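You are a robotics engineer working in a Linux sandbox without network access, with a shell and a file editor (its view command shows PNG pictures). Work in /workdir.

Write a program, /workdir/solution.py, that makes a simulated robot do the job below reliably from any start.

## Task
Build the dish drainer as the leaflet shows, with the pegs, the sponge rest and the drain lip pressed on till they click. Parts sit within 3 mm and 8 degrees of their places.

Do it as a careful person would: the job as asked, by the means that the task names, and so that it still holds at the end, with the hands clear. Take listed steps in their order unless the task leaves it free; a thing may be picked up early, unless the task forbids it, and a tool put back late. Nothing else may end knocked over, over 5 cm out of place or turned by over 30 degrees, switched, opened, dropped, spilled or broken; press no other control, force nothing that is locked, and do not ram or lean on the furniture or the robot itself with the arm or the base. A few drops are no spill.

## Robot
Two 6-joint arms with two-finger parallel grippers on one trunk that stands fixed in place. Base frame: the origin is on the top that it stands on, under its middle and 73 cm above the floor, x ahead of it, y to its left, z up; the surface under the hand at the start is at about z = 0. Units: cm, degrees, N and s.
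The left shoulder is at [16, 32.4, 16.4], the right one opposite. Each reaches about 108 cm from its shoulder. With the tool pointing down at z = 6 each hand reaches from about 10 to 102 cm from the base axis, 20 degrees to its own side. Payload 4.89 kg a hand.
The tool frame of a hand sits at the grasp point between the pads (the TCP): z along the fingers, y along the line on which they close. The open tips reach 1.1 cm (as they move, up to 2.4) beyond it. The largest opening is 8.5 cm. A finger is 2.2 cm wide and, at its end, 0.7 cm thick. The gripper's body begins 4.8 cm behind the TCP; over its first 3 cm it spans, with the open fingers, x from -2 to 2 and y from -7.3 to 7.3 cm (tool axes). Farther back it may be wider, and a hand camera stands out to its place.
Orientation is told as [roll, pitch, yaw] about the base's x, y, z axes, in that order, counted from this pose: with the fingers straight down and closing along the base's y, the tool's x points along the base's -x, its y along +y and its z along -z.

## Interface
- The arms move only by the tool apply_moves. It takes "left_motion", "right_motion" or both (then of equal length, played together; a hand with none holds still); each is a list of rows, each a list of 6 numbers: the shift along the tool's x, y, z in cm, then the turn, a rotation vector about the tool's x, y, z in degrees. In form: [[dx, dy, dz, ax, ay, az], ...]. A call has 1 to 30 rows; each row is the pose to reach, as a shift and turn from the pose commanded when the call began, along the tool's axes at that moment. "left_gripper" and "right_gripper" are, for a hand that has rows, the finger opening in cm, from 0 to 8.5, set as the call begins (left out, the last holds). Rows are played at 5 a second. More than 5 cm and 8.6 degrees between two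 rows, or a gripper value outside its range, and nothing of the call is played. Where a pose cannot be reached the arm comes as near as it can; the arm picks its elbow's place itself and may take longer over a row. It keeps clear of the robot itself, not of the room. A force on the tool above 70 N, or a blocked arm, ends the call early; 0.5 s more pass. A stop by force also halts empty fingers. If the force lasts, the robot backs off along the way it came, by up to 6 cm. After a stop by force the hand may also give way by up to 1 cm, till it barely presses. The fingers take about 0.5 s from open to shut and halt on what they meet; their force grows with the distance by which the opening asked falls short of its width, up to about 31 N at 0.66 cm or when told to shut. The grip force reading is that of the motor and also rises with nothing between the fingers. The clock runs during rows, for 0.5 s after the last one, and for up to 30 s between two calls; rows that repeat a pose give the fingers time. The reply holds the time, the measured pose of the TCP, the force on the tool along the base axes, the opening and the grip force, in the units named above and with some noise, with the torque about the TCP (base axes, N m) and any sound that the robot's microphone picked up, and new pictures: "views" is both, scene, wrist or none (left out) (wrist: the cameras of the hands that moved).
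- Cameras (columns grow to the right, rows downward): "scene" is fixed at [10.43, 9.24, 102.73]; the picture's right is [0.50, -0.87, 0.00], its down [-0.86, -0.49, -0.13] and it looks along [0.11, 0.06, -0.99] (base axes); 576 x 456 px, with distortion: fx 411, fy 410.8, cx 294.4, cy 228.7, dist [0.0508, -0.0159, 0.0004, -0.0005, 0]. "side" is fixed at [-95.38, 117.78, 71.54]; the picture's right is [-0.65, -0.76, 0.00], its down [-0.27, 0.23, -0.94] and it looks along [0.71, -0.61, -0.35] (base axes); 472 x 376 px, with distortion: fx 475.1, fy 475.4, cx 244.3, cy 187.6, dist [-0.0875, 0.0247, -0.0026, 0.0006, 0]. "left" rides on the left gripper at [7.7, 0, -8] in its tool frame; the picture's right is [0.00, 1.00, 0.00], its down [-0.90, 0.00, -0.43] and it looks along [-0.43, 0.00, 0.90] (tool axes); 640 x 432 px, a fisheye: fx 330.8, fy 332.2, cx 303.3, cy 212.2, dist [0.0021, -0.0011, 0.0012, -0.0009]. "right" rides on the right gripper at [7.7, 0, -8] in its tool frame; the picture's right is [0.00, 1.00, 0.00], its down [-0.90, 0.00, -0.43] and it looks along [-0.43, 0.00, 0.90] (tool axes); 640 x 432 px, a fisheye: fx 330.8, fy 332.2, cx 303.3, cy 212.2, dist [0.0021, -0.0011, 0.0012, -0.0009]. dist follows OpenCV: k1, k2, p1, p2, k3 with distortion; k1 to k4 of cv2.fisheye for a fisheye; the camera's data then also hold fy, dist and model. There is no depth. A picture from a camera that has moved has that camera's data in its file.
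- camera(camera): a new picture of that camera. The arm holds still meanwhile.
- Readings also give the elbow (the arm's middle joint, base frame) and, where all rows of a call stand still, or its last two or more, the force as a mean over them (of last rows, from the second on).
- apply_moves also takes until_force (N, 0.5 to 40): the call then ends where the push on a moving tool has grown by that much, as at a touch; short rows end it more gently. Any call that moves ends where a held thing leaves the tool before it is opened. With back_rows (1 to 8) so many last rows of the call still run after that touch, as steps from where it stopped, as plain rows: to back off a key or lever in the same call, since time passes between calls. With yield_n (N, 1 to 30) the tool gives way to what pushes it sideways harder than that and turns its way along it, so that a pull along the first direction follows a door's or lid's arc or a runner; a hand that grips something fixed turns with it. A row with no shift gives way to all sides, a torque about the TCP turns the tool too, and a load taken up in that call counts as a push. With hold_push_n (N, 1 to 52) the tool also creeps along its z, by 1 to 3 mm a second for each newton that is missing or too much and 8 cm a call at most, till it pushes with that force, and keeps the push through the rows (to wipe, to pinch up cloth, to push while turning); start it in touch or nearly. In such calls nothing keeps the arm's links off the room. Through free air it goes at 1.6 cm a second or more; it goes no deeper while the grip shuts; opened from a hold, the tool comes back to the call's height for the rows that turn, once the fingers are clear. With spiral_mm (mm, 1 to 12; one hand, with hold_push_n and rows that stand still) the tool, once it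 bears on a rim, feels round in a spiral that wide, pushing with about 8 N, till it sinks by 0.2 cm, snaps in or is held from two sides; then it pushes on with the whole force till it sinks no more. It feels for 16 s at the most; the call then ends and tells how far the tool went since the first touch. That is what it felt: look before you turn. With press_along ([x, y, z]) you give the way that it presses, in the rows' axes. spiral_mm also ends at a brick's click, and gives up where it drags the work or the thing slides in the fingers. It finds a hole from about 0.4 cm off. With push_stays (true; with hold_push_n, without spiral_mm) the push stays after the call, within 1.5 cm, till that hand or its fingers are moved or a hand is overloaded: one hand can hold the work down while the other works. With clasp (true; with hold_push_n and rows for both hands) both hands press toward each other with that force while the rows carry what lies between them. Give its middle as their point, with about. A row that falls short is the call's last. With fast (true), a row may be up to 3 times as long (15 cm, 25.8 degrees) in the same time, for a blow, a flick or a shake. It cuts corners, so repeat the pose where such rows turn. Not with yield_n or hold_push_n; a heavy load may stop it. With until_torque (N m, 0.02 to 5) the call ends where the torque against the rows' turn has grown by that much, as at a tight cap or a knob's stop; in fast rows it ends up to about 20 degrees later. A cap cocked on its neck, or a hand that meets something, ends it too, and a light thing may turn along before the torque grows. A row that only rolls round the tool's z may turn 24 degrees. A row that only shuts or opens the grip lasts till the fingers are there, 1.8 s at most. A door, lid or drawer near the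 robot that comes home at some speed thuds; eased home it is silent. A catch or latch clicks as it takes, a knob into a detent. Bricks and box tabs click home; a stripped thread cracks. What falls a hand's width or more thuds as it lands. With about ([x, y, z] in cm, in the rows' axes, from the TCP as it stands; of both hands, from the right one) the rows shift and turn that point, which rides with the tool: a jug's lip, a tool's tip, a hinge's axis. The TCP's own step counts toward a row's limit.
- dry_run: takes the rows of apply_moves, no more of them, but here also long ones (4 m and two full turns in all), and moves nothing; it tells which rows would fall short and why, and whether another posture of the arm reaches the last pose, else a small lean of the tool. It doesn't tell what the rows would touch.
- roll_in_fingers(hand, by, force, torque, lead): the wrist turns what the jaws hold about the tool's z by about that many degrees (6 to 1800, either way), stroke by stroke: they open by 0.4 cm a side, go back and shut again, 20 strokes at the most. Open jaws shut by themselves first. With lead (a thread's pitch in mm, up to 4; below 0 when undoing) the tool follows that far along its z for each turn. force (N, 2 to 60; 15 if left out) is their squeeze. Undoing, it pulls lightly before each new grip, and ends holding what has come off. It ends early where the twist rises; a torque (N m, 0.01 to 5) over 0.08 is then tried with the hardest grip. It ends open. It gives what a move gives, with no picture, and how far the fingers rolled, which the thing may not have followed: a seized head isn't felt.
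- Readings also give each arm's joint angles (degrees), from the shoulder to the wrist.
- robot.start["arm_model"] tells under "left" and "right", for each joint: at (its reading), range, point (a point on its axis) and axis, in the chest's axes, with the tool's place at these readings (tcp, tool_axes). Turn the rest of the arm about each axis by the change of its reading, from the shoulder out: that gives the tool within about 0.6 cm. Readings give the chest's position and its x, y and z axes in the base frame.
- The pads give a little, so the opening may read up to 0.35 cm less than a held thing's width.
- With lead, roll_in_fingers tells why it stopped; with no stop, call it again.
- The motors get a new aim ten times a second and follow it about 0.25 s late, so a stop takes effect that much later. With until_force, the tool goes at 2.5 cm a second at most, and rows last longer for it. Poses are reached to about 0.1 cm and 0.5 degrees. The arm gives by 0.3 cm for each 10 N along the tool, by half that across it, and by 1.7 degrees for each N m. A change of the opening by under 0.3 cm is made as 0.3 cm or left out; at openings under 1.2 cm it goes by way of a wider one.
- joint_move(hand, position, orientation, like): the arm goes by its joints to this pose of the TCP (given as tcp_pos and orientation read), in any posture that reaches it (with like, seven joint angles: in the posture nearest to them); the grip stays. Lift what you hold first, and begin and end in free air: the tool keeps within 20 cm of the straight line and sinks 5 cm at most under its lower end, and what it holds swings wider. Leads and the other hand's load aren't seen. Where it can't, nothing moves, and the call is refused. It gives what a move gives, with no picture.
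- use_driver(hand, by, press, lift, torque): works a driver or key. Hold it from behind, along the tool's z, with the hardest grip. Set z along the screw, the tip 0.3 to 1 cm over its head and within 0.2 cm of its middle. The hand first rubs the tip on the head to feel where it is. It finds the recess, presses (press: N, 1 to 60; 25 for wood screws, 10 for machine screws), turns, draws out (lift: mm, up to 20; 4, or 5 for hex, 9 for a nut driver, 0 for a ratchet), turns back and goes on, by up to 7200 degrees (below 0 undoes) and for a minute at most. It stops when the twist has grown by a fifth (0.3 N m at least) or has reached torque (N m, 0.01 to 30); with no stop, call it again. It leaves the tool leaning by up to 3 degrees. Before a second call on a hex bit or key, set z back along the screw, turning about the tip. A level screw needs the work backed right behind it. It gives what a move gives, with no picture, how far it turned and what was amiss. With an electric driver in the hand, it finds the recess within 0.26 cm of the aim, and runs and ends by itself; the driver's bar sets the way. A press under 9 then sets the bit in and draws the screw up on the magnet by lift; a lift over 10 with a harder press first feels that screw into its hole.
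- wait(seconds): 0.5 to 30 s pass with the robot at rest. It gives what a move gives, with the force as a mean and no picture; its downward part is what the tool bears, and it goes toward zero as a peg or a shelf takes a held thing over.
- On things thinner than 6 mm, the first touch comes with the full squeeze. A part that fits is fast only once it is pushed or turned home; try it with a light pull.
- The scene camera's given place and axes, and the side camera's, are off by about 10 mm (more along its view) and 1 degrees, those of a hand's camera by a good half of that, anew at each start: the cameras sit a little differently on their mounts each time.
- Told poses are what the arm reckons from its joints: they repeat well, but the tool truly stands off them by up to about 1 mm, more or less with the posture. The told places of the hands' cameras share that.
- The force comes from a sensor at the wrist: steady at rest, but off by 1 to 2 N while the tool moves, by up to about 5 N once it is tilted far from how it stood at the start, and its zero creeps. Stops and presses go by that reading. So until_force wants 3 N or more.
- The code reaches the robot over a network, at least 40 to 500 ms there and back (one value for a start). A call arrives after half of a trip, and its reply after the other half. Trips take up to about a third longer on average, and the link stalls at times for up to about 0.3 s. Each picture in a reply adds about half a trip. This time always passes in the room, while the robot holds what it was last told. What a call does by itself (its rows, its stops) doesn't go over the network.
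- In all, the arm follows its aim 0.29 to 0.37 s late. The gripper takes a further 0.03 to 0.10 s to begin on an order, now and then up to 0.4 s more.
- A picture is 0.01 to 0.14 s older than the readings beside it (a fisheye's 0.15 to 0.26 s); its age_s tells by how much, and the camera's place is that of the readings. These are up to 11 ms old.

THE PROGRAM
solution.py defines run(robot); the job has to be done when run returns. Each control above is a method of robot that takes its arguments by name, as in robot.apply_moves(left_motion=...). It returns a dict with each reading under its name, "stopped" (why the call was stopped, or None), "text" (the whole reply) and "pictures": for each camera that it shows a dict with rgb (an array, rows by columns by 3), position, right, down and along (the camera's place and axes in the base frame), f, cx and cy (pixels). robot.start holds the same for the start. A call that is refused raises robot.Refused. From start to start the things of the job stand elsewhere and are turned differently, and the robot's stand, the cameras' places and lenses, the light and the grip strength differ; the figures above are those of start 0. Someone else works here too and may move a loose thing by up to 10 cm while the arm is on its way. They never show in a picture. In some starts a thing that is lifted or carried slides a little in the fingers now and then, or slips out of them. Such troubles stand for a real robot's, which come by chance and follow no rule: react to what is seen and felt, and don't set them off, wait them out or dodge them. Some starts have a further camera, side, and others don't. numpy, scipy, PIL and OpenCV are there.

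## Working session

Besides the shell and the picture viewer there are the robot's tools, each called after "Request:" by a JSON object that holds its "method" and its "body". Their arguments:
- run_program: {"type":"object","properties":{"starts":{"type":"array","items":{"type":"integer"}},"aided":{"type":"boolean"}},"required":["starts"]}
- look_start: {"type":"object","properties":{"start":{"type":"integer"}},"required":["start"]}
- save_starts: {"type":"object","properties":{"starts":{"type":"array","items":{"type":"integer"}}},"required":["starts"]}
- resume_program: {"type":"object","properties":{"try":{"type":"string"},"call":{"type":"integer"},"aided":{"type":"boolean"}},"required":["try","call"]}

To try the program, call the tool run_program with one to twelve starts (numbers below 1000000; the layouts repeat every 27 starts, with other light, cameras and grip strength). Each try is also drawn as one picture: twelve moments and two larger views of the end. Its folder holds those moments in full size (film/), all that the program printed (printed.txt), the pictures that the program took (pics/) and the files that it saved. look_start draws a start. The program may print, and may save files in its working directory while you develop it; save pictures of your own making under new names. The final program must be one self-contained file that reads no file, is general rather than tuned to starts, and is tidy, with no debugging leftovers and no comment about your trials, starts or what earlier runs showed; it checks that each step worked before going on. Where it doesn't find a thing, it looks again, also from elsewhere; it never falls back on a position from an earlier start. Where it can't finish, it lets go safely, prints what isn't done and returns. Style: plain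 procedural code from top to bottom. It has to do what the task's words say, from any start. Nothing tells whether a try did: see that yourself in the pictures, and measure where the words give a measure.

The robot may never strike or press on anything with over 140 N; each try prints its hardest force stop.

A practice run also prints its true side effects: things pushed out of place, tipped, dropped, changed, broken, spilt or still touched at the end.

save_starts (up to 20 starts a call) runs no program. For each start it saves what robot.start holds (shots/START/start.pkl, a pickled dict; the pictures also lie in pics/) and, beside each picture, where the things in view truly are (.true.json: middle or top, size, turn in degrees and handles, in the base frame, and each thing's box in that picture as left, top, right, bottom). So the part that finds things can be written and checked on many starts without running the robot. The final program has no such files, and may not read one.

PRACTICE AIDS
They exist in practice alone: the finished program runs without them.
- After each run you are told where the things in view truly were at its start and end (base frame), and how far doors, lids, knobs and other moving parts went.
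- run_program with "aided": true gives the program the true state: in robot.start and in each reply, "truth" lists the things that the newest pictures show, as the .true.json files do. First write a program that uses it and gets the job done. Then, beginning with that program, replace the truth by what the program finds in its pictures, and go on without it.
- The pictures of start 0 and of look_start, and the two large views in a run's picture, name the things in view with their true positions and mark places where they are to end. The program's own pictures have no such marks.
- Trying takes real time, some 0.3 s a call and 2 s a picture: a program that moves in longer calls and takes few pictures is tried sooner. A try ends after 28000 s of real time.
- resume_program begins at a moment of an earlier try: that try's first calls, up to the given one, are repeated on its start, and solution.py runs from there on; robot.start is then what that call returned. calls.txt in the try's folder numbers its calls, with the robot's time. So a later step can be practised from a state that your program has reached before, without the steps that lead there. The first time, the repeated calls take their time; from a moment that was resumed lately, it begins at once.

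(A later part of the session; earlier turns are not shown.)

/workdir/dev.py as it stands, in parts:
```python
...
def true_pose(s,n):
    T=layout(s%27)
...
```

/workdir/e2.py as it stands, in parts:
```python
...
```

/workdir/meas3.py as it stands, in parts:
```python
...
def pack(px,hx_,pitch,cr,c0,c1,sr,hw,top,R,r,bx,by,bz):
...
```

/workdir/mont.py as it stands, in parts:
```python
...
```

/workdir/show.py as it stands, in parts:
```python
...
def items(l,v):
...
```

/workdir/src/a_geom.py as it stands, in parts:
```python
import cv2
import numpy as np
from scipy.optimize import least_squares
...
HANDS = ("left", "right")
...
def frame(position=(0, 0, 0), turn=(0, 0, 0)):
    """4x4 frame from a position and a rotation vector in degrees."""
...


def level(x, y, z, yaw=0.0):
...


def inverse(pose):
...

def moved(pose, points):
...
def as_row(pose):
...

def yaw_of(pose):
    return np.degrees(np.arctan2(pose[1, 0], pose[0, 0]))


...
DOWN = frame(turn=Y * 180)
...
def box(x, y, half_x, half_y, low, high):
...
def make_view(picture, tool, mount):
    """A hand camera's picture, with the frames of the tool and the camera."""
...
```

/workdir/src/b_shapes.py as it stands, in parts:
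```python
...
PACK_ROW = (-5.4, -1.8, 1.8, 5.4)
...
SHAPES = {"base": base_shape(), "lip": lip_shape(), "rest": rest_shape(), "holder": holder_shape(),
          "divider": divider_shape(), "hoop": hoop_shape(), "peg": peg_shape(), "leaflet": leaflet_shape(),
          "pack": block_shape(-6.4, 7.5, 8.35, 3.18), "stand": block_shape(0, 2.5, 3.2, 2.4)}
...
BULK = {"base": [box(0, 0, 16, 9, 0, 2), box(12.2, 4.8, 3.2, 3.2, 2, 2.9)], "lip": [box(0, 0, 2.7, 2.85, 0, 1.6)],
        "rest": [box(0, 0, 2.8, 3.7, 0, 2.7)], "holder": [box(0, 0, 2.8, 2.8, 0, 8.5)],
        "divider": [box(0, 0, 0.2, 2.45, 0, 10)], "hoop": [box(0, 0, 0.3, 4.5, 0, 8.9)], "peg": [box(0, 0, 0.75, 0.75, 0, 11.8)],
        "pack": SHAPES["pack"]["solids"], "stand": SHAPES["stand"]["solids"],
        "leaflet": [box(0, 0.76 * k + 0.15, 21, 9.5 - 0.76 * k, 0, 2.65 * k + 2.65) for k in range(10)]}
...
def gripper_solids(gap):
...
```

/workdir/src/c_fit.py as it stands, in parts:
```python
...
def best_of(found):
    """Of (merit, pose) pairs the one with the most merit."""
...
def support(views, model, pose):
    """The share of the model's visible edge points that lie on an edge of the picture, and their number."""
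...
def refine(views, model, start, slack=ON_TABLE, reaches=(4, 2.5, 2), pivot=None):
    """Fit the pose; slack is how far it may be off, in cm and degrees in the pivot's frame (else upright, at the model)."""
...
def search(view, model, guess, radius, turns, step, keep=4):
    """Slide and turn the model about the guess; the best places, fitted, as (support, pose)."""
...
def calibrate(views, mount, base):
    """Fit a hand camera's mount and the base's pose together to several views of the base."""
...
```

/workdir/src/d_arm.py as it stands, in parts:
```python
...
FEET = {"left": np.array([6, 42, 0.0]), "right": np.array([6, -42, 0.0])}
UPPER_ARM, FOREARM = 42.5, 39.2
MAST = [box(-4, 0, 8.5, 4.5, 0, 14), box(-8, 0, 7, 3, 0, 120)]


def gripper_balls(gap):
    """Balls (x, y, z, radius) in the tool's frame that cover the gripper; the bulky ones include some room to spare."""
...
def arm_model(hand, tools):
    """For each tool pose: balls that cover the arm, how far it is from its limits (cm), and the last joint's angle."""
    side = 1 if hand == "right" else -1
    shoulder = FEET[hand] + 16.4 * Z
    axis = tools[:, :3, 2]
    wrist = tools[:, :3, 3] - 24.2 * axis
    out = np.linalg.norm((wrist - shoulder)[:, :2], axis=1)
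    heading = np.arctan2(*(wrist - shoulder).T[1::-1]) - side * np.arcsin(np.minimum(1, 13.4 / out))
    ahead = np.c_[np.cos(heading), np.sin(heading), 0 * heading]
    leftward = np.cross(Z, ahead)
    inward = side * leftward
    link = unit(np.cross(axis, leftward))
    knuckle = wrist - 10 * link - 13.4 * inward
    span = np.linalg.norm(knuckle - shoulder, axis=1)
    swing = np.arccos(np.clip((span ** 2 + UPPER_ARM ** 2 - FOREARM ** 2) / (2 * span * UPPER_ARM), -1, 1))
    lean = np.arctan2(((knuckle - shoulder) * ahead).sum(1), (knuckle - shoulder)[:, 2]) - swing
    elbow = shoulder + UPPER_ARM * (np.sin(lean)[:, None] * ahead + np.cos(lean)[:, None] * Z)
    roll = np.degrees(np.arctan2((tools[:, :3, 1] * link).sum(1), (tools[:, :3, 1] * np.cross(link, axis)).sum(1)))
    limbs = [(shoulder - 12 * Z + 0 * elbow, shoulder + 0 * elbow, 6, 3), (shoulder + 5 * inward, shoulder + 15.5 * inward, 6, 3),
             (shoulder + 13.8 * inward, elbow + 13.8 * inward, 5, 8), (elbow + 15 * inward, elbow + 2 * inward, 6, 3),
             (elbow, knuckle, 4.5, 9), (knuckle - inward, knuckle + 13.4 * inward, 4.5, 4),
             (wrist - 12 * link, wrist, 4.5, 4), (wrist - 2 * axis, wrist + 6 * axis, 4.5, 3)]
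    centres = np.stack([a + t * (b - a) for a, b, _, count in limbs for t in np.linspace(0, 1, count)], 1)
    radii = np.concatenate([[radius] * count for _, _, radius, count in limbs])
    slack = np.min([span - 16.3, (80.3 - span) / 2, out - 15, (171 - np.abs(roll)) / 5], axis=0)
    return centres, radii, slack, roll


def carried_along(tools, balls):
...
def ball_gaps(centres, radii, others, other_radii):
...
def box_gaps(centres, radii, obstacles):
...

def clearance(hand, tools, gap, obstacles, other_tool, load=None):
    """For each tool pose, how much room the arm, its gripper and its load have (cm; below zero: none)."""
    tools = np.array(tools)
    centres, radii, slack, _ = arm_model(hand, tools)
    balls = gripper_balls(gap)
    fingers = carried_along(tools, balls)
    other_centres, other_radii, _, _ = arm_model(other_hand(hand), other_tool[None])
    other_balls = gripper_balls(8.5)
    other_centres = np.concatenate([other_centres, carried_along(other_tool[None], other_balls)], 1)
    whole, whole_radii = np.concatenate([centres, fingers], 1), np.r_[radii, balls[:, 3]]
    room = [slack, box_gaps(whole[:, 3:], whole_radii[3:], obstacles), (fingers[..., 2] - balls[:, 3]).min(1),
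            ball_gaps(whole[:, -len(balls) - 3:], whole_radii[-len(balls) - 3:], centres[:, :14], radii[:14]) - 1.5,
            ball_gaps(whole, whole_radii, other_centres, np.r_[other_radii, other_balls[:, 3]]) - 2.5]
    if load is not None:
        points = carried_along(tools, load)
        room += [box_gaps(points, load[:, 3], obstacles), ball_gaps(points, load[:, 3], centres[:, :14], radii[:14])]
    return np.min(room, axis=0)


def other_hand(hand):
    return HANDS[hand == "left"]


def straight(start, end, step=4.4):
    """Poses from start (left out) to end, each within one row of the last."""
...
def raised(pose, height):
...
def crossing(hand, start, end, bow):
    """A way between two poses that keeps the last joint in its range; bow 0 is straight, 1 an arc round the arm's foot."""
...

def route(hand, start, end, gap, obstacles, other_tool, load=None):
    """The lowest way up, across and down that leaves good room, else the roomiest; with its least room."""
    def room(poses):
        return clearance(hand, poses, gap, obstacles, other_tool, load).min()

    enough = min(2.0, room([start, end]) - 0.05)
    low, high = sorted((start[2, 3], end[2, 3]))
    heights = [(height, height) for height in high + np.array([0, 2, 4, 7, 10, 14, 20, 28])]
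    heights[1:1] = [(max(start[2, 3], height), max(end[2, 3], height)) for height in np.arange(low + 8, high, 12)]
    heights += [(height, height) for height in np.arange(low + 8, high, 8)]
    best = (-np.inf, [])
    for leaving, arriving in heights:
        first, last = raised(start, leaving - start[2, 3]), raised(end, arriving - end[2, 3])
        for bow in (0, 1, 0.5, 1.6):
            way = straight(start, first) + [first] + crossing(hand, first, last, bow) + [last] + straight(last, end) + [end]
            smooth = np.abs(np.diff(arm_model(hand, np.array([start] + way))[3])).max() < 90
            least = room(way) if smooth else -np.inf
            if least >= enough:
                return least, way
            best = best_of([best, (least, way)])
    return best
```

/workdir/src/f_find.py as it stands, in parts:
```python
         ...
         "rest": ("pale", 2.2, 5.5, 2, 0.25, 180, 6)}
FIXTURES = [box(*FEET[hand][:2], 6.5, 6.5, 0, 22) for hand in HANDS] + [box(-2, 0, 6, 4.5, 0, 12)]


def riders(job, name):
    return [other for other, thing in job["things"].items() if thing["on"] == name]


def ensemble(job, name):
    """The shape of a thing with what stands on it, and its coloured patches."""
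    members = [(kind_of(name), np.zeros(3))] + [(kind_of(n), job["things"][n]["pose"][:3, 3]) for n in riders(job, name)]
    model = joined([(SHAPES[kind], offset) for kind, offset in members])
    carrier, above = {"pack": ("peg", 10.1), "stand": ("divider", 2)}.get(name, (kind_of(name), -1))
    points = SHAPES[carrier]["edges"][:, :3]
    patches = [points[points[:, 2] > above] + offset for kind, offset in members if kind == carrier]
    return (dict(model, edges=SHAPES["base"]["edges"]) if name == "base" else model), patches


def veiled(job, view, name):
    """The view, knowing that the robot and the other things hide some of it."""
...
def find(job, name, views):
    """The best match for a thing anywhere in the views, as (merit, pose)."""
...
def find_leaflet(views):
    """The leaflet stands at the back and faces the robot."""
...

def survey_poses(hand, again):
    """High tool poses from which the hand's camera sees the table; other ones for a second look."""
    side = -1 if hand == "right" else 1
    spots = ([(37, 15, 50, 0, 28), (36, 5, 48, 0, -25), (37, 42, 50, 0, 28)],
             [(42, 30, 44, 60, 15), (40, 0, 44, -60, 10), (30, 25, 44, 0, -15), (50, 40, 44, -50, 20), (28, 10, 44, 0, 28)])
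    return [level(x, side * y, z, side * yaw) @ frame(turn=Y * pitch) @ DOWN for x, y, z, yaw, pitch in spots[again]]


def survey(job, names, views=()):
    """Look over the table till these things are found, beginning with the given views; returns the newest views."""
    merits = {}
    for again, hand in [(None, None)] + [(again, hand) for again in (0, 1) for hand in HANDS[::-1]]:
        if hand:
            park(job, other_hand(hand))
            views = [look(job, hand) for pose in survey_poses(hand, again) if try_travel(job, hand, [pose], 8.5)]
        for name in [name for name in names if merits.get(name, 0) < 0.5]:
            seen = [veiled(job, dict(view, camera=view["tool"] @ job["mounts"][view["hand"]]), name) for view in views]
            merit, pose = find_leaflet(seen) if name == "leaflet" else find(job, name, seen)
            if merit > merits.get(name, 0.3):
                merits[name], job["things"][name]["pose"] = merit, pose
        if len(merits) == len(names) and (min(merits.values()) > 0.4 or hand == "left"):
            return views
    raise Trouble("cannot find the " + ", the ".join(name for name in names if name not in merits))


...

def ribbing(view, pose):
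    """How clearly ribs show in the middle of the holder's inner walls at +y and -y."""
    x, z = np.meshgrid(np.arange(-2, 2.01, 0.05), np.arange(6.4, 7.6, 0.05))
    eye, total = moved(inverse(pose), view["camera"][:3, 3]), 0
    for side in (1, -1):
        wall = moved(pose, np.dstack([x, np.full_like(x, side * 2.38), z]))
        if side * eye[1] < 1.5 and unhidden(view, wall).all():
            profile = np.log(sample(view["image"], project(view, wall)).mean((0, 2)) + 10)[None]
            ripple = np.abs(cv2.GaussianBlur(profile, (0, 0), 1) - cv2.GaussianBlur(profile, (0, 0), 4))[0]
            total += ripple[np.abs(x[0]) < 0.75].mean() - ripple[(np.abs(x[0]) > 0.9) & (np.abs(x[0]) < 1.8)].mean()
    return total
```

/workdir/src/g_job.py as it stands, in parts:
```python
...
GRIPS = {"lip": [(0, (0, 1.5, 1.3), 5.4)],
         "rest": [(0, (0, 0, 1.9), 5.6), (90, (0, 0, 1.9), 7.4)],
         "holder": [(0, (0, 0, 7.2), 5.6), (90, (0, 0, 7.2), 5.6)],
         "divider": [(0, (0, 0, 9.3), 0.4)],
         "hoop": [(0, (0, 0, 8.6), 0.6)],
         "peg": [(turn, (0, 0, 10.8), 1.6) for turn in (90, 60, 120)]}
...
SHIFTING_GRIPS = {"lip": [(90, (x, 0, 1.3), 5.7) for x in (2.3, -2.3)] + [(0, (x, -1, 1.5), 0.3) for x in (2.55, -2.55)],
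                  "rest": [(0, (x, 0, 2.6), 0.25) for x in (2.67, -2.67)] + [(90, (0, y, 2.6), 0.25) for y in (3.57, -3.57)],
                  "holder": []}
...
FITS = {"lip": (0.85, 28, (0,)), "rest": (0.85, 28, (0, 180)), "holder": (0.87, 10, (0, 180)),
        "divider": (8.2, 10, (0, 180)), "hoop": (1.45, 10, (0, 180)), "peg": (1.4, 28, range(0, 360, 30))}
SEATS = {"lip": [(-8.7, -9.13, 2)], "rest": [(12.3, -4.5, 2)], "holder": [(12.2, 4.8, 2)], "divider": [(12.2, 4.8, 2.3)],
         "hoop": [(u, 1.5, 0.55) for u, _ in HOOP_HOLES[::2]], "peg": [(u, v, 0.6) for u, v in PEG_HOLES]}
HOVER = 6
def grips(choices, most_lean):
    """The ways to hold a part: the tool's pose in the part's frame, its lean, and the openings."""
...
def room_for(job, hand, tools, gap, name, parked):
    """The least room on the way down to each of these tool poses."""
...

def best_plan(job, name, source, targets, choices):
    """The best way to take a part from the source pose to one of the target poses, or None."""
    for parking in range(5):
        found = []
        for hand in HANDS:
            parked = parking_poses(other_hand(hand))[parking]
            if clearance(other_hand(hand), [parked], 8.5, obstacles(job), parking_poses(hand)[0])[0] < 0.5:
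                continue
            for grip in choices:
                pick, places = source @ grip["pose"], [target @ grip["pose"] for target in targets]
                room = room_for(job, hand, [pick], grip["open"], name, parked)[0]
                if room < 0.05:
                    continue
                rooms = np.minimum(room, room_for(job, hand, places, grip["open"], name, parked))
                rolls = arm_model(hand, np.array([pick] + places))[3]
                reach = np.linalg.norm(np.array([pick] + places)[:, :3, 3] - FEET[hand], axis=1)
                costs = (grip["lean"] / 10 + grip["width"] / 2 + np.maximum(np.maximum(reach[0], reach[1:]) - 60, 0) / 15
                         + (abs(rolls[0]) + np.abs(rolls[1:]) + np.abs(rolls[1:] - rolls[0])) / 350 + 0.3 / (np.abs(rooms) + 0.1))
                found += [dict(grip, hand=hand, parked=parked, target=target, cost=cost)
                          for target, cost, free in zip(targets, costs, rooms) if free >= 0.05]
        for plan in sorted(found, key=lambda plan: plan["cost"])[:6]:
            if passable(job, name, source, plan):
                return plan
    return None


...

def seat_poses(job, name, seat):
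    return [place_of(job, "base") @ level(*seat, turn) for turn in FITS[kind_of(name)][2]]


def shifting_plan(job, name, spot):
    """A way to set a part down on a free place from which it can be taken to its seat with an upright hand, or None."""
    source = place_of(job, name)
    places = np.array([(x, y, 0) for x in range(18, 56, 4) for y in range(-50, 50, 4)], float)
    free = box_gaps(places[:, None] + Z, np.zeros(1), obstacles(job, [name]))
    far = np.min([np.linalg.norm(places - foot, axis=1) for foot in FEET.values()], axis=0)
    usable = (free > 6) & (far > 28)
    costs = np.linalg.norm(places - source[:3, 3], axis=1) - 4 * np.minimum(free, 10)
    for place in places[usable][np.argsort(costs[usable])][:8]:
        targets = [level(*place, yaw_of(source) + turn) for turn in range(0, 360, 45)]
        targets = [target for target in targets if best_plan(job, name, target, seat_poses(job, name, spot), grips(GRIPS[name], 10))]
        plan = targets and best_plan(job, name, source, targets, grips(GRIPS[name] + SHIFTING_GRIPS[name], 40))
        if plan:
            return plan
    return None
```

```bash
cd /workdir && cp -r src src_v1
python - <<'E'
import re
p='/workdir/src/d_arm.py'; s=open(p).read()
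s=s.replace('''MAST = [box(-4, 0, 8.5, 4.5, 0, 14), box(-8, 0, 7, 3, 0, 120)]
''','''MAST = [box(-4, 0, 8.5, 4.5, 0, 14), box(-8, 0, 7, 3, 0, 120)]
NO_LOAD = np.zeros((0, 4))
''')
s=s.replace('''             (wrist - 12 * link, wrist, 4.5, 4), (wrist - 2 * axis, wrist + 6 * axis, 4.5, 3)]''','''             (shoulder + 13.8 * inward, shoulder + 13.8 * inward, 8.8, 1),
             (wrist - 12 * link, wrist, 4.5, 4), (wrist - 2 * axis, wrist + 6 * axis, 4.5, 3)]''')
a=s.index('def clearance('); b=s.index('def other_hand(')
s=s[:a]+'''def clearance(hand, tools, gap, obstacles, other_tool, load=NO_LOAD):
    """For each tool pose, how much room the arm, its gripper and its load have (cm; below zero: none)."""
    tools = np.array(tools)
    centres, radii, slack, _ = arm_model(hand, tools)
    balls, other_balls = np.r_[gripper_balls(gap), load], gripper_balls(8.5)
    fingers = carried_along(tools, balls)
    other_centres, other_radii, _, _ = arm_model(other_hand(hand), other_tool[None])
    other_centres = np.concatenate([other_centres, carried_along(other_tool[None], other_balls)], 1)
    whole, whole_radii = np.concatenate([centres, fingers], 1), np.r_[radii, balls[:, 3]]
    return np.min([slack, box_gaps(whole[:, 3:], whole_radii[3:], obstacles), (fingers[..., 2] - balls[:, 3]).min(1),
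                   ball_gaps(whole[:, -len(balls) - 3:], whole_radii[-len(balls) - 3:], centres[:, :14], radii[:14]) - 1.5,
                   ball_gaps(whole, whole_radii, other_centres, np.r_[other_radii, other_balls[:, 3]]) - 2.5], axis=0)


'''+s[b:]
a=s.index('def route(')
s=s[:a]+'''def route(hand, start, end, gap, obstacles, other_tool, load=NO_LOAD):
    """The lowest way up, across and down that passes things at a good distance, else the best; with its least room."""
    def room(poses):
        return clearance(hand, poses, gap, obstacles, other_tool, load).min()

    enough, balls = min(1.5, room([start, end]) - 0.05), np.r_[gripper_balls(gap), load]
    low, high = sorted((start[2, 3], end[2, 3]))
    heights = [(height, height) for height in high + np.array([0, 2, 4, 6, 8, 11, 14, 20, 28])]
    heights[1:1] = [(max(start[2, 3], height), max(end[2, 3], height)) for height in np.arange(low + 8, high, 12)]
    heights += [(height, height) for height in np.arange(low + 8, high, 8)]
    found = []
    for leaving, arriving in heights:
        first, last = raised(start, leaving - start[2, 3]), raised(end, arriving - end[2, 3])
        for bow in (0, 1, 0.5, 1.6):
            across = np.array([first] + crossing(hand, first, last, bow))
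            way = straight(start, first) + list(across) + [last] + straight(last, end) + [end]
            smooth = np.abs(np.diff(arm_model(hand, np.array([start] + way))[3])).max() < 90
            least = room(way) if smooth else -99
            passing = box_gaps(carried_along(np.r_[across, (across[1:] + across[:-1]) / 2], balls), balls[:, 3], obstacles)
            fault = 100 * max(enough - least, 0) + (np.maximum(2.5 - passing, 0) ** 2).sum()
            if fault == 0:
                return least, way
            found.append((-fault - 0.02 * leaving, (least, way)))
    return best_of(found)[1]
'''
open(p,'w').write(s)
E
cat > src/e_robot.py <<'E'


# ---------------------------------------------------------------- what is where

class Trouble(Exception):
    """A step did not go as planned."""


def tool_pose(job, hand):
    pose = frame(job["last"][hand + "_tcp_pos"])
    pose[:3, :3] = Rotation.from_euler("xyz", job["last"][hand + "_orientation"], degrees=True).as_matrix()
    return pose @ DOWN


def gap_of(job, hand):
    return min(max(job["last"][hand + "_finger_gap"], 0), 8.5)


def kind_of(name):
    return name.split()[0]


def carrier_of(job, name):
    """The thing that a part stands in, or the part itself."""
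    return job["things"][name]["on"] or name


def riders(job, name):
    return [other for other, thing in job["things"].items() if thing["on"] == name]


def located(job):
    """The things whose places are known."""
    return [name for name in job["things"] if job["things"][carrier_of(job, name)]["pose"] is not None]


def place_of(job, name):
    thing = job["things"][name]
    return place_of(job, thing["on"]) @ thing["pose"] if thing["on"] else thing["pose"]


def obstacles(job, without=()):
    """The mast, the walls, the clutter beyond the kit and the things; till the leaflet is found, all the back of the table."""
    known = located(job)
    room = MAST + [box(job["back"] + 20, 0, 20, 150, 0, 120), box(20, job["side"] - 20, 80, 20, 0, 120)]
    room += [box(36, job["clutter"] + 30, 11, 30, 0, 15)] + [box(60, 0, 17, 60, 0, 28)] * ("leaflet" not in known)
    return [(np.eye(4), room)] + [(place_of(job, name), BULK[kind_of(name)]) for name in known if name not in without]


def holding(job, hand):
    return job["held"] is not None and job["held"]["hand"] == hand


def load_of(job, hand):
    """Small balls in the tool's frame along the edges of the part that the hand holds."""
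    if not holding(job, hand):
        return NO_LOAD
    edges = SHAPES[kind_of(job["held"]["name"])]["edges"]
    points = moved(job["held"]["pose"], edges[::len(edges) // 50 + 1, :3])
    return np.c_[points, np.full(len(points), 0.4)]


# ---------------------------------------------------------------- moving and looking

def rows_for(job, hand, poses):
    back = inverse(tool_pose(job, hand))
    return [as_row(back @ pose).tolist() for pose in poses]


def play(job, hand, poses, gap=None, **options):
    """Move through the poses; returns why the robot stopped early, or None."""
    if gap is not None:
        options[hand + "_gripper"] = float(gap)
    for first in range(0, len(poses), 30):
        options[hand + "_motion"] = rows_for(job, hand, poses[first:first + 30])
        job["last"] = job["robot"].apply_moves(**options)
        job["heard"] += str(job["last"].get("heard", ""))
        held, stopped = job["held"], job["last"]["stopped"]
        if held and ("left the tool" in str(stopped) or gap_of(job, held["hand"]) < held["width"] / 2):
            job["held"], job["lost"] = None, dict(held, place=tool_pose(job, held["hand"]) @ held["pose"])
            raise Trouble(f"the {held['name']} slipped out of the fingers")
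        if stopped:
            return stopped
    return None


def follow(job, hand, poses, gap=None):
    """Move through the poses and make sure that the last one is reached."""
    stopped = play(job, hand, poses, gap)
    miss = as_row(inverse(poses[-1]) @ tool_pose(job, hand))
    if stopped or np.linalg.norm(miss[:3]) > 1 or np.linalg.norm(miss[3:]) > 3:
        raise Trouble(f"the {hand} hand did not get through: {stopped or 'out of reach'}")


def glide(job, hand, end, step=1.5):
    follow(job, hand, straight(tool_pose(job, hand), end, step) + [end] * 2)


def rise(job, hand, height):
    end = raised(tool_pose(job, hand), height)
    play(job, hand, straight(tool_pose(job, hand), end, 1.5) + [end])


def lowered(job, hand, goal, force=4):
    """Go down to the pose slowly; tells whether something was touched on the way."""
    return bool(play(job, hand, straight(tool_pose(job, hand), goal, 1.0) + [goal] * 2, until_force=force))


def press(job, hand, force, rows=8, **options):
    """Push straight down with this force."""
    tool = tool_pose(job, hand)
    return play(job, hand, [tool] * rows, hold_push_n=force, press_along=(-tool[2, :3]).tolist(), **options)


def set_fingers(job, hand, gap):
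    play(job, hand, [tool_pose(job, hand)] * 3, gap)


def in_reach(job, hand, ways):
    """Whether the robot's own dry run passes these ways, one after the other."""
    poses = [pose for way in ways for pose in way[::-1][::len(way) // 12 + 1][::-1]]
    try:
        return "short" not in job["robot"].dry_run(**{hand + "_motion": rows_for(job, hand, poses)})["text"]
    except job["robot"].Refused:
        return False


def way_to(job, hand, end, other_tool, gap=0):
    """A way to the pose that is clear of the things, the room and the robot, or None."""
    here, scene = tool_pose(job, hand), (max(gap, gap_of(job, hand)), obstacles(job), other_tool, load_of(job, hand))
    room, way = route(hand, here, end, *scene)
    return way if room > min(0, clearance(hand, [here], *scene)[0] - 0.1) else None


def travel(job, hand, end, gap=None):
    way = way_to(job, hand, end, tool_pose(job, other_hand(hand)), gap or 0)
    if not way:
        raise Trouble(f"no clear way for the {hand} hand")
    follow(job, hand, way, gap)


def stance(hand, heading, reach, height, pitch=0):
    """A tool pose in the plane of the arm, when that heads this many degrees to the left."""
    return level(*FEET[hand], heading) @ level(reach, 13.4 if hand == "right" else -13.4, height) @ frame(turn=Y * pitch) @ DOWN


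def parking_poses(job, hand):
    """Poses with the arm drawn in and up, at which its shoulder stays clear of the things."""
    poses = [stance(hand, outward if hand == "left" else -outward, 20, 56) for outward in (20, 0, -25, -55, 45, -90)]
    room = clearance(hand, poses, 8.5, obstacles(job), stance(other_hand(hand), 0, 20, 56))
    return [pose for pose, free in zip(poses, room) if free > 1.2]


def park(job, hand):
    for pose in parking_poses(job, hand):
        if stands_at(job, hand, pose):
            return
        way = way_to(job, hand, pose, tool_pose(job, other_hand(hand)))
        if way:
            return follow(job, hand, way)


def stands_at(job, hand, pose):
    return np.linalg.norm(tool_pose(job, hand)[:3, 3] - pose[:3, 3]) < 2


def step_aside(job, hand, parked):
    """Bring the idle arm to this parking pose; tells whether there was a way."""
    if not stands_at(job, hand, parked):
        other = other_hand(hand)
        way = way_to(job, hand, parked, tool_pose(job, other))
        if not way:
            park(job, other)
            way = way_to(job, hand, parked, tool_pose(job, other))
        if way:
            follow(job, hand, way)
    return stands_at(job, hand, parked)


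def look(job, hand):
    play(job, hand, [tool_pose(job, hand)], views="wrist")
    view = make_view(job["last"]["pictures"][hand], tool_pose(job, hand), job["mounts"][hand])
    view["hand"], view["hidden"] = hand, [(view["tool"], gripper_solids(gap_of(job, hand)))]
    if holding(job, hand):
        view["hidden"].append((view["tool"] @ job["held"]["pose"], SHAPES[kind_of(job["held"]["name"])]["solids"]))
    return view


def look_from(job, hand, ends):
    """A list with the view from the first of these poses that can be reached; empty if there is none."""
    other, gap = other_hand(hand), None if holding(job, hand) else 8.5
    for parked in sorted(parking_poses(job, other), key=lambda pose: not stands_at(job, other, pose)):
        room = clearance(hand, ends, 8.5, obstacles(job), parked, load_of(job, hand))
        for end in [end for end, free in zip(ends, room) if free > 1.5][:3]:
            if route(hand, tool_pose(job, hand), end, 8.5, obstacles(job), parked)[0] > -1 and step_aside(job, other, parked):
                way = way_to(job, hand, end, tool_pose(job, other), gap or 0)
                if way and not play(job, hand, way, gap):
                    return [look(job, hand)]
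    return []


def aimed(job, hand, point, distance, roll, pitch):
    """The tool pose from which the camera looks at the point; roll counts from the direction out from the arm's foot."""
    offset = point - FEET[hand]
    pose = frame(turn=Z * (np.degrees(np.arctan2(offset[1], offset[0])) + roll)) @ frame(turn=Y * pitch) @ DOWN
    return frame(point - moved(pose @ job["mounts"][hand], Z * distance)) @ pose


def look_around(job, hand, point, distance=30, rolls=(-45, 45)):
    """Views of a spot from several sides."""
    return [view for roll in rolls for view in look_from(job, hand, [
        aimed(job, hand, point, distance * more, roll + turn, pitch)
        for more in (1, 1.2, 1.5) for pitch in (10, -5, 25, -20) for turn in (0, 180, 25, -25)])]
E
grep -n "short" explib.py xlib.py e1.py e2.py | head; grep -rh "dry" runs/00*/printed.txt | head -5 | cut -c1-300
```

```text
(no output)
```

```bash
cd /workdir && python - <<'E'
p='/workdir/src/e_robot.py'; s=open(p).read()
a=s.index('def obstacles('); b=s.index('def holding(')
s=s[:a]+'''def obstacles(job, without=()):
    """The mast, the things, the walls behind and beside the leaflet, and the odds and ends to the left of the pack."""
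    known = located(job)
    x, y = place_of(job, "leaflet")[:2, 3] if "leaflet" in known else (0, 50)
    room = MAST + [box(max(70, x + 11) + 100, 0, 100, 300, 0, 120), box(0, min(-60, y - 74) - 100, 300, 100, 0, 120),
                   box(36, place_of(job, "pack")[1, 3] + 51 if "pack" in known else 55, 11, 30, 0, 15)]
    room += [box(60, 0, 17, 60, 0, 28)] * ("leaflet" not in known)
    return [(np.eye(4), room)] + [(place_of(job, name), BULK[kind_of(name)]) for name in known if name not in without]


'''+s[b:]
open(p,'w').write(s)

p='/workdir/src/f_find.py'; s=open(p).read()
a=s.index('def riders('); b=s.index('def ensemble(')
s=s[:a]+s[b:]
a=s.index('def survey_poses('); b=s.index('def ribbing(')
s=s[:a]+'''def recognise(job, names, views, merits):
    """Note where the views show these things more clearly than so far."""
    for name in [name for name in names if merits.get(name, 0) < 0.5]:
        seen = [veiled(job, dict(view, camera=view["tool"] @ job["mounts"][view["hand"]]), name) for view in views]
        merit, pose = find_leaflet(seen) if name == "leaflet" else find(job, name, seen)
        if merit > merits.get(name, 0.3):
            merits[name], job["things"][name]["pose"] = merit, pose


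def first_looks(job):
    """Views of the table that need no swing of the shoulders, as these could brush things near the arms' feet."""
    views = []
    for hand, side in zip(HANDS, (-1, 1)):
        heading = side * job["last"][hand + "_joint angles"][0]
        for pitch in (0, 28, -25):
            room, way = route(hand, tool_pose(job, hand), stance(hand, heading, 35, 50, pitch), 8.5, [], tool_pose(job, other_hand(hand)))
            if room > 0 and not play(job, hand, way, 8.5):
                views.append(look(job, hand))
    return views


def survey(job, names, views=()):
    """Look over the table till these things are found, beginning with the given views; returns those that were not."""
    merits = {}
    for spots, hand in [((), None)] + [(spots, hand) for spots in LOOKOUTS for hand in HANDS[::-1]]:
        side = -1 if hand == "right" else 1
        for x, y, z, yaw, pitch in spots:
            views += look_from(job, hand, [level(x, side * y, z, side * yaw) @ frame(turn=Y * pitch) @ DOWN])
        recognise(job, names, views, merits)
        if len(merits) == len(names) and (min(merits.values()) > 0.4 or hand == "left"):
            break
        views = []
    return [name for name in names if name not in merits]


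def find_again(job, name, hand):
    """Look for a thing that is no longer where it was, first nearby."""
    if survey(job, [name], look_around(job, hand, place_of(job, name)[:3, 3] + 3 * Z, 36, [0])):
        raise Trouble(f"the {name} is nowhere to be seen")


def calibrate_camera(job, hand):
    """Look at the base from several sides to learn how the hand's camera really sits; tells whether that worked."""
    base, model, views = place_of(job, "base"), SHAPES["base"], []
    middle = moved(base, (-2, 0, 2))
    for roll, pitch, distance, aside in ((-90, 10, 28, 9), (-25, 25, 35, -9), (-25, 15, 28, 11), (40, 0, 27, -9), (110, 10, 29, 0)):
        ends = [aimed(job, hand, middle, distance + more, roll + turn, pitch + lean) @ frame(Y * aside)
                for more in (0, 5, 12) for lean in (0, -15, 15, -30) for turn in (0, 20, -20)]
        for view in look_from(job, hand, ends):
            view = veiled(job, view, "base")
            fits = [refine([view], model, pose, np.full(6, 1.5), (5, 4, 2.5, 2)) for height in np.arange(-2, 2.1, 0.8)
                    for _, pose in search(view, model, raised(base, height), 3.5, np.arange(-3, 4), 0.25, keep=1)]
            fit, view["base"] = best_of((support([view], model, pose)[0], pose) for pose in fits)
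            views += [view] * int(fit > 0.55)
    if len(views) < 3:
        return False
    mount, base = calibrate(views, job["mounts"][hand], base)
    if min(support([view], model, base)[0] for view in views) < 0.45:
        return False
    job["mounts"][hand], job["things"]["base"]["pose"] = mount, base
    return True


def locate(job, name, view, reach=1.5):
    """Fit a thing near where it was last seen; tells whether it is there. The farther off, the clearer it has to be."""
    view, (model, _), guess = veiled(job, view, name), ensemble(job, name), place_of(job, name)
    nearest = refine([view], model, guess, reaches=(6, 4, 2.5, 2))
    found = search(view, model, guess, reach, np.arange(-8, 9, 2), 0.15, keep=3) + [(support([view], model, nearest)[0], nearest)]
    merit, pose = best_of((fit - min(0.33 + 0.15 * distance_between(guess, pose), 0.48), pose) for fit, pose in found)
    if merit > 0:
        job["things"][name]["pose"] = pose
    return merit > 0


'''+s[b:]
s=s.replace('''def ensemble(''','''def ensemble(''',1).replace('''FIXTURES = [box(*FEET[hand][:2], 6.5, 6.5, 0, 22) for hand in HANDS] + [box(-2, 0, 6, 4.5, 0, 12)]
''','''FIXTURES = [box(*FEET[hand][:2], 6.5, 6.5, 0, 22) for hand in HANDS] + [box(-2, 0, 6, 4.5, 0, 12)]
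# Two rounds of high places to look from: x, y toward the hand's own side, z, yaw, pitch.
LOOKOUTS = ([(37, 15, 50, 0, 28), (36, 5, 48, 0, -25), (37, 42, 50, 0, 28)],
            [(42, 30, 44, 60, 15), (40, 0, 44, -60, 10), (30, 25, 44, 0, -15), (50, 40, 44, -50, 20), (28, 10, 44, 0, 28)])
''').replace("def survey(job, names, views=()):","def survey(job, names, views):")
open(p,'w').write(s)

p='/workdir/src/a_geom.py'; s=open(p).read()
s=s.replace('''def yaw_of(''','''def distance_between(pose, other):
    """How far apart two poses are, in cm; eight degrees count as one."""
    row = as_row(inverse(pose) @ other)
    return np.linalg.norm(row[:3]) + np.linalg.norm(row[3:]) / 8


def yaw_of(''')
open(p,'w').write(s)

p='/workdir/src/g_job.py'; s=open(p).read()
a=s.index('def best_plan('); b=s.index('def seat_poses(')
s=s[:a]+'''def plans(job, name, source, targets, choices):
    """Ways to take a part from the source pose to one of the target poses, the better ones first."""
    parkings = {hand: parking_poses(job, other_hand(hand)) for hand in job["hands"]}
    for most_lean in (10, 20, 90):
        for rank in range(max(map(len, parkings.values()))):
            found = [plan for hand in job["hands"] for parked in parkings[hand][rank:rank + 1] for grip in choices
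                     if grip["lean"] <= most_lean for plan in placings(job, name, source, targets, dict(grip, hand=hand, parked=parked))]
            yield from (plan for plan in sorted(found, key=lambda plan: plan["cost"])[:6] if passable(job, name, source, plan))
        choices = [grip for grip in choices if grip["lean"] > most_lean]


def placings(job, name, source, targets, grip):
    """The targets that this grip serves, each as a plan with its cost."""
    hand, tools = grip["hand"], np.array([pose @ grip["pose"] for pose in [source] + targets])
    room = room_for(job, hand, tools[:1], grip["open"], name, grip["parked"])[0]
    if room < 0.05:
        return []
    rooms = np.minimum(room, room_for(job, hand, tools[1:], grip["open"], name, grip["parked"]))
    rolls, reach = arm_model(hand, tools)[3], np.linalg.norm(tools[:, :3, 3] - FEET[hand], axis=1)
    costs = (grip["lean"] / 10 + grip["width"] / 2 + np.maximum(np.maximum(reach[0], reach[1:]) - 60, 0) / 15
             + (abs(rolls[0]) + np.abs(rolls[1:]) + np.abs(rolls[1:] - rolls[0])) / 350 + 0.3 / (np.abs(rooms) + 0.1))
    return [dict(grip, target=target, cost=cost) for target, cost, free in zip(targets, costs, rooms) if free >= 0.05]


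def passable(job, name, source, plan):
    """Whether there is a clear way to the part, and on from there with the part in the hand."""
    hand, above, scene = plan["hand"], raised(source @ plan["pose"], HOVER), (obstacles(job, [name]), plan["parked"])
    room, plan["way"] = route(hand, above, raised(plan["target"] @ plan["pose"], HOVER + 4), plan["width"], *scene)
    return room > 0 and any(route(hand, start, above, plan["open"], *scene)[0] > 0 for start in parking_poses(job, hand)[:3])


def choose(job, name, candidates):
    """The first plan that the robot's own dry run passes, with the idle arm put out of its way; or None."""
    for plan in islice(candidates, 12):
        hand, grip = plan["hand"], place_of(job, name) @ plan["pose"]
        if step_aside(job, other_hand(hand), plan["parked"]):
            way = way_to(job, hand, raised(grip, HOVER), plan["parked"], plan["open"])
            if way and in_reach(job, hand, [way, [grip], plan["way"], [plan["target"] @ plan["pose"]]]):
                return plan
    return None


'''+s[b:]
a=s.index('def shifting_plan(')
s=s[:a]+'''def shifting_plans(job, name, spot):
    """Ways to set a part down on a free place from which it can be taken to its seat with an upright hand."""
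    source, seats = place_of(job, name), seat_poses(job, name, spot)
    places = np.array([(x, y, 0) for x in range(18, 56, 4) for y in range(-50, 50, 4)], float)
    free = box_gaps(places[:, None] + Z, np.zeros(1), obstacles(job, [name]))
    far = np.min([np.linalg.norm(places - foot, axis=1) for foot in FEET.values()], axis=0)
    usable = (free > 6) & (far > 28)
    costs = np.linalg.norm(places - source[:3, 3], axis=1) - 4 * np.minimum(free, 10)
    for place in places[usable][np.argsort(costs[usable])][:8]:
        targets = [level(*place, yaw_of(source) + turn) for turn in range(0, 360, 45)]
        targets = [target for target in targets if next(plans(job, name, target, seats, grips(GRIPS[name], 10)), None)]
        if targets:
            yield from islice(plans(job, name, source, targets, grips(GRIPS[name] + SHIFTING_GRIPS[name], 40)), 4)
'''
s=s.replace('"peg": (1.4, 28, range(0, 360, 30))','"peg": (1.4, 14, range(0, 360, 30))')
open(p,'w').write(s)
p='/workdir/src/a_geom.py'; s=open(p).read()
s=s.replace('import cv2\n','from itertools import islice\n\nimport cv2\n',1); open(p,'w').write(s)
E
cat > t4.py <<'E'
from dev import *
def mkjob(s):
    th={n:{'on':None,'pose':true_pose(s,n)} for n in ('base','lip','rest','holder','stand','pack')}
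    try: th['leaflet']={'on':None,'pose':true_pose(s,'leaflet')}
    except KeyError: th['leaflet']={'on':None,'pose':level(62,0,0,-90)}
    th['divider']={'on':'stand','pose':level(0,0,.4)}
    for k,x in enumerate(PACK_ROW): th[f'hoop {k}']={'on':'pack','pose':level(x,-9,.4)}
    for k,x in enumerate(PACK_ROW): th[f'peg {k}']={'on':'pack','pose':level(x,0,.4)}
    return {'things':th,'hands':HANDS,'held':None}
if __name__=='__main__':
  for s in eval(sys.argv[1]):
    job=mkjob(s); out=f'{s:2d} '; t0=time.time(); free={k:list(v) for k,v in SEATS.items()}
    for n in ['lip','rest','holder','divider']+[f'hoop {k}' for k in range(4)]+[f'peg {k}' for k in range(4)]:
        k=kind_of(n); seat=max(free[k],key=lambda q:min(np.linalg.norm(moved(place_of(job,'base'),q)-FEET[h]) for h in HANDS)); free[k].remove(seat)
        P=next(plans(job,n,place_of(job,n),seat_poses(job,n,seat),grips(GRIPS[k],20 if k in SHIFTING_GRIPS else 40)),None)
        pk=lambda p:round(np.degrees(np.arctan2(*(-p['parked'][1::-1,0])))*(1 if p['hand']=='right' else -1))
        if P: out+=f"{P['hand'][0].upper()}{P['lean']}{'p%d'%pk(P) if pk(P)!=20 else ''} "
        else:
            P=next(shifting_plans(job,n,seat),None) if k in SHIFTING_GRIPS else []
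            out+=f"[{n} "+(f"{P['hand'][0].upper()}{P['lean']} w{P['width']} p{pk(P)} {P['target'][:2,3]}" if P else 'NONE')+'] '
        job['things'][n]={'on':'base','pose':level(*seat)}
    print(out,'%.0fs'%(time.time()-t0),flush=True)
E
(python t4.py "range(0,27,2)" > /tmp/a.txt 2>&1 &) ; python t4.py "range(1,27,2)" > /tmp/b.txt 2>&1; sleep 45; sort -n /tmp/a.txt /tmp/b.txt
```

```text
 1 [lip R10 w0.3 p20 [ 22. -18.]] R0 L0 R0 L0 L0 L0 L0 L0 L0 L0 L0  5s
 3 R10 R0 R0 R0 L0 L0 L0 L0 R0 R0 R0 R0  5s
 5 R0 L10p-55 R0 R0 L0 L0 L0 L0 L0 L0 L0 L0  5s
 7 L0p-25 L0 L0 L0 L0 L0 L0 L0 L0 L0 L0 L0  6s
 9 R0p0 L10p-25 R0p0 R0p0 L0 L10 L0 L0 L0 L0 L0 R0  5s
11 R0p0 R10p0 R0p0 R0p0 L0 L0 L0 L0 L0 L0 L0 L0  4s
13 L0 L10 R0 R0 L20 L20 L10 L10 L0 L0 L0 L0  4s
15 L0p0 R0 R0 R0 L0 L0 L0 L0 L0 L0 L0 L0  5s
17 R0 R0 R0 R0 L0 L0 L10 L0 L0 L0 L0 L0  4s
19 L10p-25 L0 L0 L10 L0 L0 L0 L0 L0 L0 L0 L0  11s
21 R0 R0 L20p0 R0 L0 L0 L0 R0 L0 L0 L0 L0  7s
23 L0p0 L0p-55 R0 R0 L0 L0 L0 L0 L0 L0 L0 L0  4s
25 L0p0 R0p0 R0p0 R0p0 L0 L0 L0 L0 L0 L0 L0 L0  4s
```

```bash
sleep 60; cat /tmp/a.txt; ps aux | grep t4 | head
```

```text
 0 R0 L0 L0p-25 L0 L0 L0 [hoop 2 NONE] [hoop 3 NONE] [peg 0 NONE] [peg 1 NONE] [peg 2 NONE] R20p-55  147s
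 2 R20 R20 R0 R0 R0 R0 R0 R0 R0 R0 R0 R0  5s
 4 [lip L20 w5.7 p-25 [ 34. -50.]] L0p-25 R0 R0 L0 L0 L0 L0 L0 L0 L0 L0  7s
 6 L0p0 R0 R0 R0 L0 L0 L10 L0 L0 L0 L0 L0  5s
root       356  0.0  0.0      0     0 ?        I<   10:33   0:00 [kworker/R-ext4-rsv-conversion]
root       367  0.0  0.0      0     0 ?        I<   10:33   0:00 [kworker/R-ext4-rsv-conversion]
root      3374  0.0  0.0      0     0 ?        I    12:40   0:00 [kworker/u8:2-ext4-rsv-conversion]
root      3838  0.0  0.0      0     0 ?        I    13:25   0:00 [kworker/u8:4-ext4-rsv-conversion]
root      3866  0.0  0.0      0     0 ?        I    13:34   0:00 [kworker/u8:0-ext4-rsv-conversion]
agent     4054  0.0  0.0   4320  2652 ?        S    13:44   0:00 grep t4
```

```bash
cd /workdir && pkill -f t4.py; cat > t10.py <<'E'
from t4 import *
def parts(hand,tools,gap,obs,other):
    tools=np.array(tools); c,r,slack,_=arm_model(hand,tools); b=gripper_balls(gap); f=carried_along(tools,b)
    oc,orr,_,_=arm_model(other_hand(hand),other[None]); ob=gripper_balls(8.5); oc=np.concatenate([oc,carried_along(other[None],ob)],1)
    w=np.concatenate([c,f],1); wr=np.r_[r,b[:,3]]; big=r>8
    return dict(slack=slack.min(),housing=box_gaps(c[:,big],r[big],obs).min(),arm=box_gaps(c[:,~big][:,3:],r[~big][3:],obs).min(),grip=box_gaps(f,b[:,3],obs).min(),floor=(f[...,2]-b[:,3]).min(),self=ball_gaps(w[:,-len(b)-3:],wr[-len(b)-3:],c[:,:14],r[:14]).min()-1.5,other=ball_gaps(w,wr,oc,np.r_[orr,ob[:,3]]).min()-2.5)
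def fmt(d): return ' '.join(f'{k} {v:.1f}' for k,v in d.items() if v<1)
if __name__=='__main__':
    s=int(sys.argv[1]); job=mkjob(s); n=sys.argv[2]; k=kind_of(n)
    print({m:np.r_[place_of(job,m)[:2,3],yaw_of(place_of(job,m))].round(0).tolist() for m in ('base','pack',n,'leaflet')})
    for h in HANDS:
        ps=parking_poses(job,other_hand(h)); print(h,len(ps))
        for g in grips(GRIPS[k],0):
            print('  pick',fmt(parts(h,[place_of(job,n)@g['pose']],g['open'],obstacles(job,[n]),ps[0])))
        for sp in SEATS[k]:
            print('  seat',[fmt(parts(h,[t@g['pose']],g['open'],obstacles(job,[n]),ps[0])) for t in seat_poses(job,n,sp)[:2]])
E
python t10.py 0 "hoop 2"
```

```text
{'base': [16.0, 20.0, 15.0], 'pack': [36.0, 49.0, -100.0], 'hoop 2': [26.0, 49.0, -100.0], 'leaflet': [55.0, 17.0, -86.0]}
left 4
  pick arm 0.0
  pick arm 0.0
  seat ['', 'slack 0.5']
  seat ['self 0.8', '']
  seat ['self 0.4', '']
  seat ['self 0.9', '']
right 6
  pick slack -2.1
  pick slack -2.1
  seat ['arm -0.5 other -4.6', 'arm -0.5 other -4.6']
  seat ['other -7.3', 'other -4.9']
  seat ['other -9.8', 'other -5.7']
  seat ['other -10.6', 'other -6.3']
```

```bash
cd /workdir && cat src/a_geom.py src/b_shapes.py src/c_fit.py src/d_arm.py src/e_robot.py > solution.py && cat >> solution.py <<'E'

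import pickle
def run(robot):
    job = {"robot": robot, "last": robot.start, "heard": "", "held": None}
    hand = "left"; out = []
    play(job, "right", crossing("right", tool_pose(job, "right"), stance("right", 0, 25, 50), 0))
    print(robot.dry_run(left_motion=[[0, 0, -5, 0, 0, 0], [0, 0, -6, 0, 0, 0]])["text"][:300])
    print(robot.dry_run(left_motion=[[0, 0, -5, 0, 0, 0], [-60, 0, -6, 0, 0, 0]])["text"][:400])
    def rec(tag):
        r = job["last"]; out.append((tag, r["left_joint angles"], r["stopped"], [t for t in r["truth"] if "hoop" in t["name"] or "peg" in t["name"] or "packing" in t["name"]]))
    for reach, z, top in ((52, 34, 16), (20, 56, 110)):
        play(job, hand, crossing(hand, tool_pose(job, hand), stance(hand, -10, reach, z), 1), views="scene"); rec(reach)
        for h in range(-4, top, 3):
            play(job, hand, straight(tool_pose(job, hand), stance(hand, h, reach, z), 0.5), views="scene"); rec(reach)
    pickle.dump(out, open("sweep.pkl", "wb"))
E
```

```text
(no output)
```

Request:
{"method": "run_program", "body": {"starts": [14], "aided": true}}

```text
start 14: the program ran to its end; ended at 79 s after 50 calls; force stops 0; side effects: wf housing1 was pushed out of place; wf housing2 was pushed out of place; dd hoop0 is still touched; dd hoop1 is still touched; picture: runs/016_start14/film.png
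truly, at the start (base frame, cm): drainer base middle [18.3, -3.7, 1.5], turned 82.0 degrees; plate hoop middle [15.2, 30.4, 4.8], turned -73.0 degrees; plate hoop middle [16.3, 27.0, 4.8], turned -73.0 degrees; plate hoop middle [17.4, 23.6, 4.8], turned -73.0 degrees; plate hoop middle [18.5, 20.1, 4.8], turned -73.0 degrees; cutlery holder middle [28.9, -26.5, 4.3], turned 141.0 degrees; cutlery divider middle [42.2, -37.6, 5.4], turned -125.0 degrees; bottle peg middle [23.8, 33.1, 6.3], turned 107.0 degrees; bottle peg middle [24.9, 29.7, 6.3], turned 107.0 degrees; bottle peg middle [26.0, 26.3, 6.3], turned 107.0 degrees; bottle peg middle [27.0, 22.8, 6.3], turned 107.0 degrees; sponge rest middle [36.7, -6.5, 1.4], turned 86.0 degrees; drain lip middle [24.4, -38.3, 0.8], turned 179.0 degrees; drainer leaflet middle [56.9, -5.0, 13.3], turned -90.0 degrees; slotted block middle [42.2, -37.6, 1.2], turned -125.0 degrees
truly, at the end (base frame, cm): drainer base middle [18.3, -3.7, 1.5], turned 82.0 degrees; plate hoop middle [22.3, 52.3, 4.8], turned -45.0 degrees; plate hoop middle [24.9, 49.6, 4.8], turned -45.0 degrees; plate hoop middle [27.4, 47.0, 4.8], turned -45.0 degrees; plate hoop middle [29.9, 44.4, 4.8], turned -45.0 degrees; cutlery holder middle [28.9, -26.5, 4.3], turned 141.0 degrees; cutlery divider middle [42.2, -37.6, 5.4], turned -125.0 degrees; bottle peg middle [28.8, 58.5, 6.3], turned 135.0 degrees; bottle peg middle [31.3, 55.9, 6.3], turned 135.0 degrees; bottle peg middle [33.8, 53.4, 6.3], turned 135.0 degrees; bottle peg middle [36.4, 50.8, 6.3], turned 135.0 degrees; sponge rest middle [36.7, -6.5, 1.4], turned 86.0 degrees; drain lip middle [24.4, -38.3, 0.8], turned 179.0 degrees
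every row is in reach
left hand would fall short: row 2 (row 2: joint 3 at its end (1 is at the shoulder); short by 38.2 cm and 0.0 degrees; no clear posture reaches the last pose from here)
```

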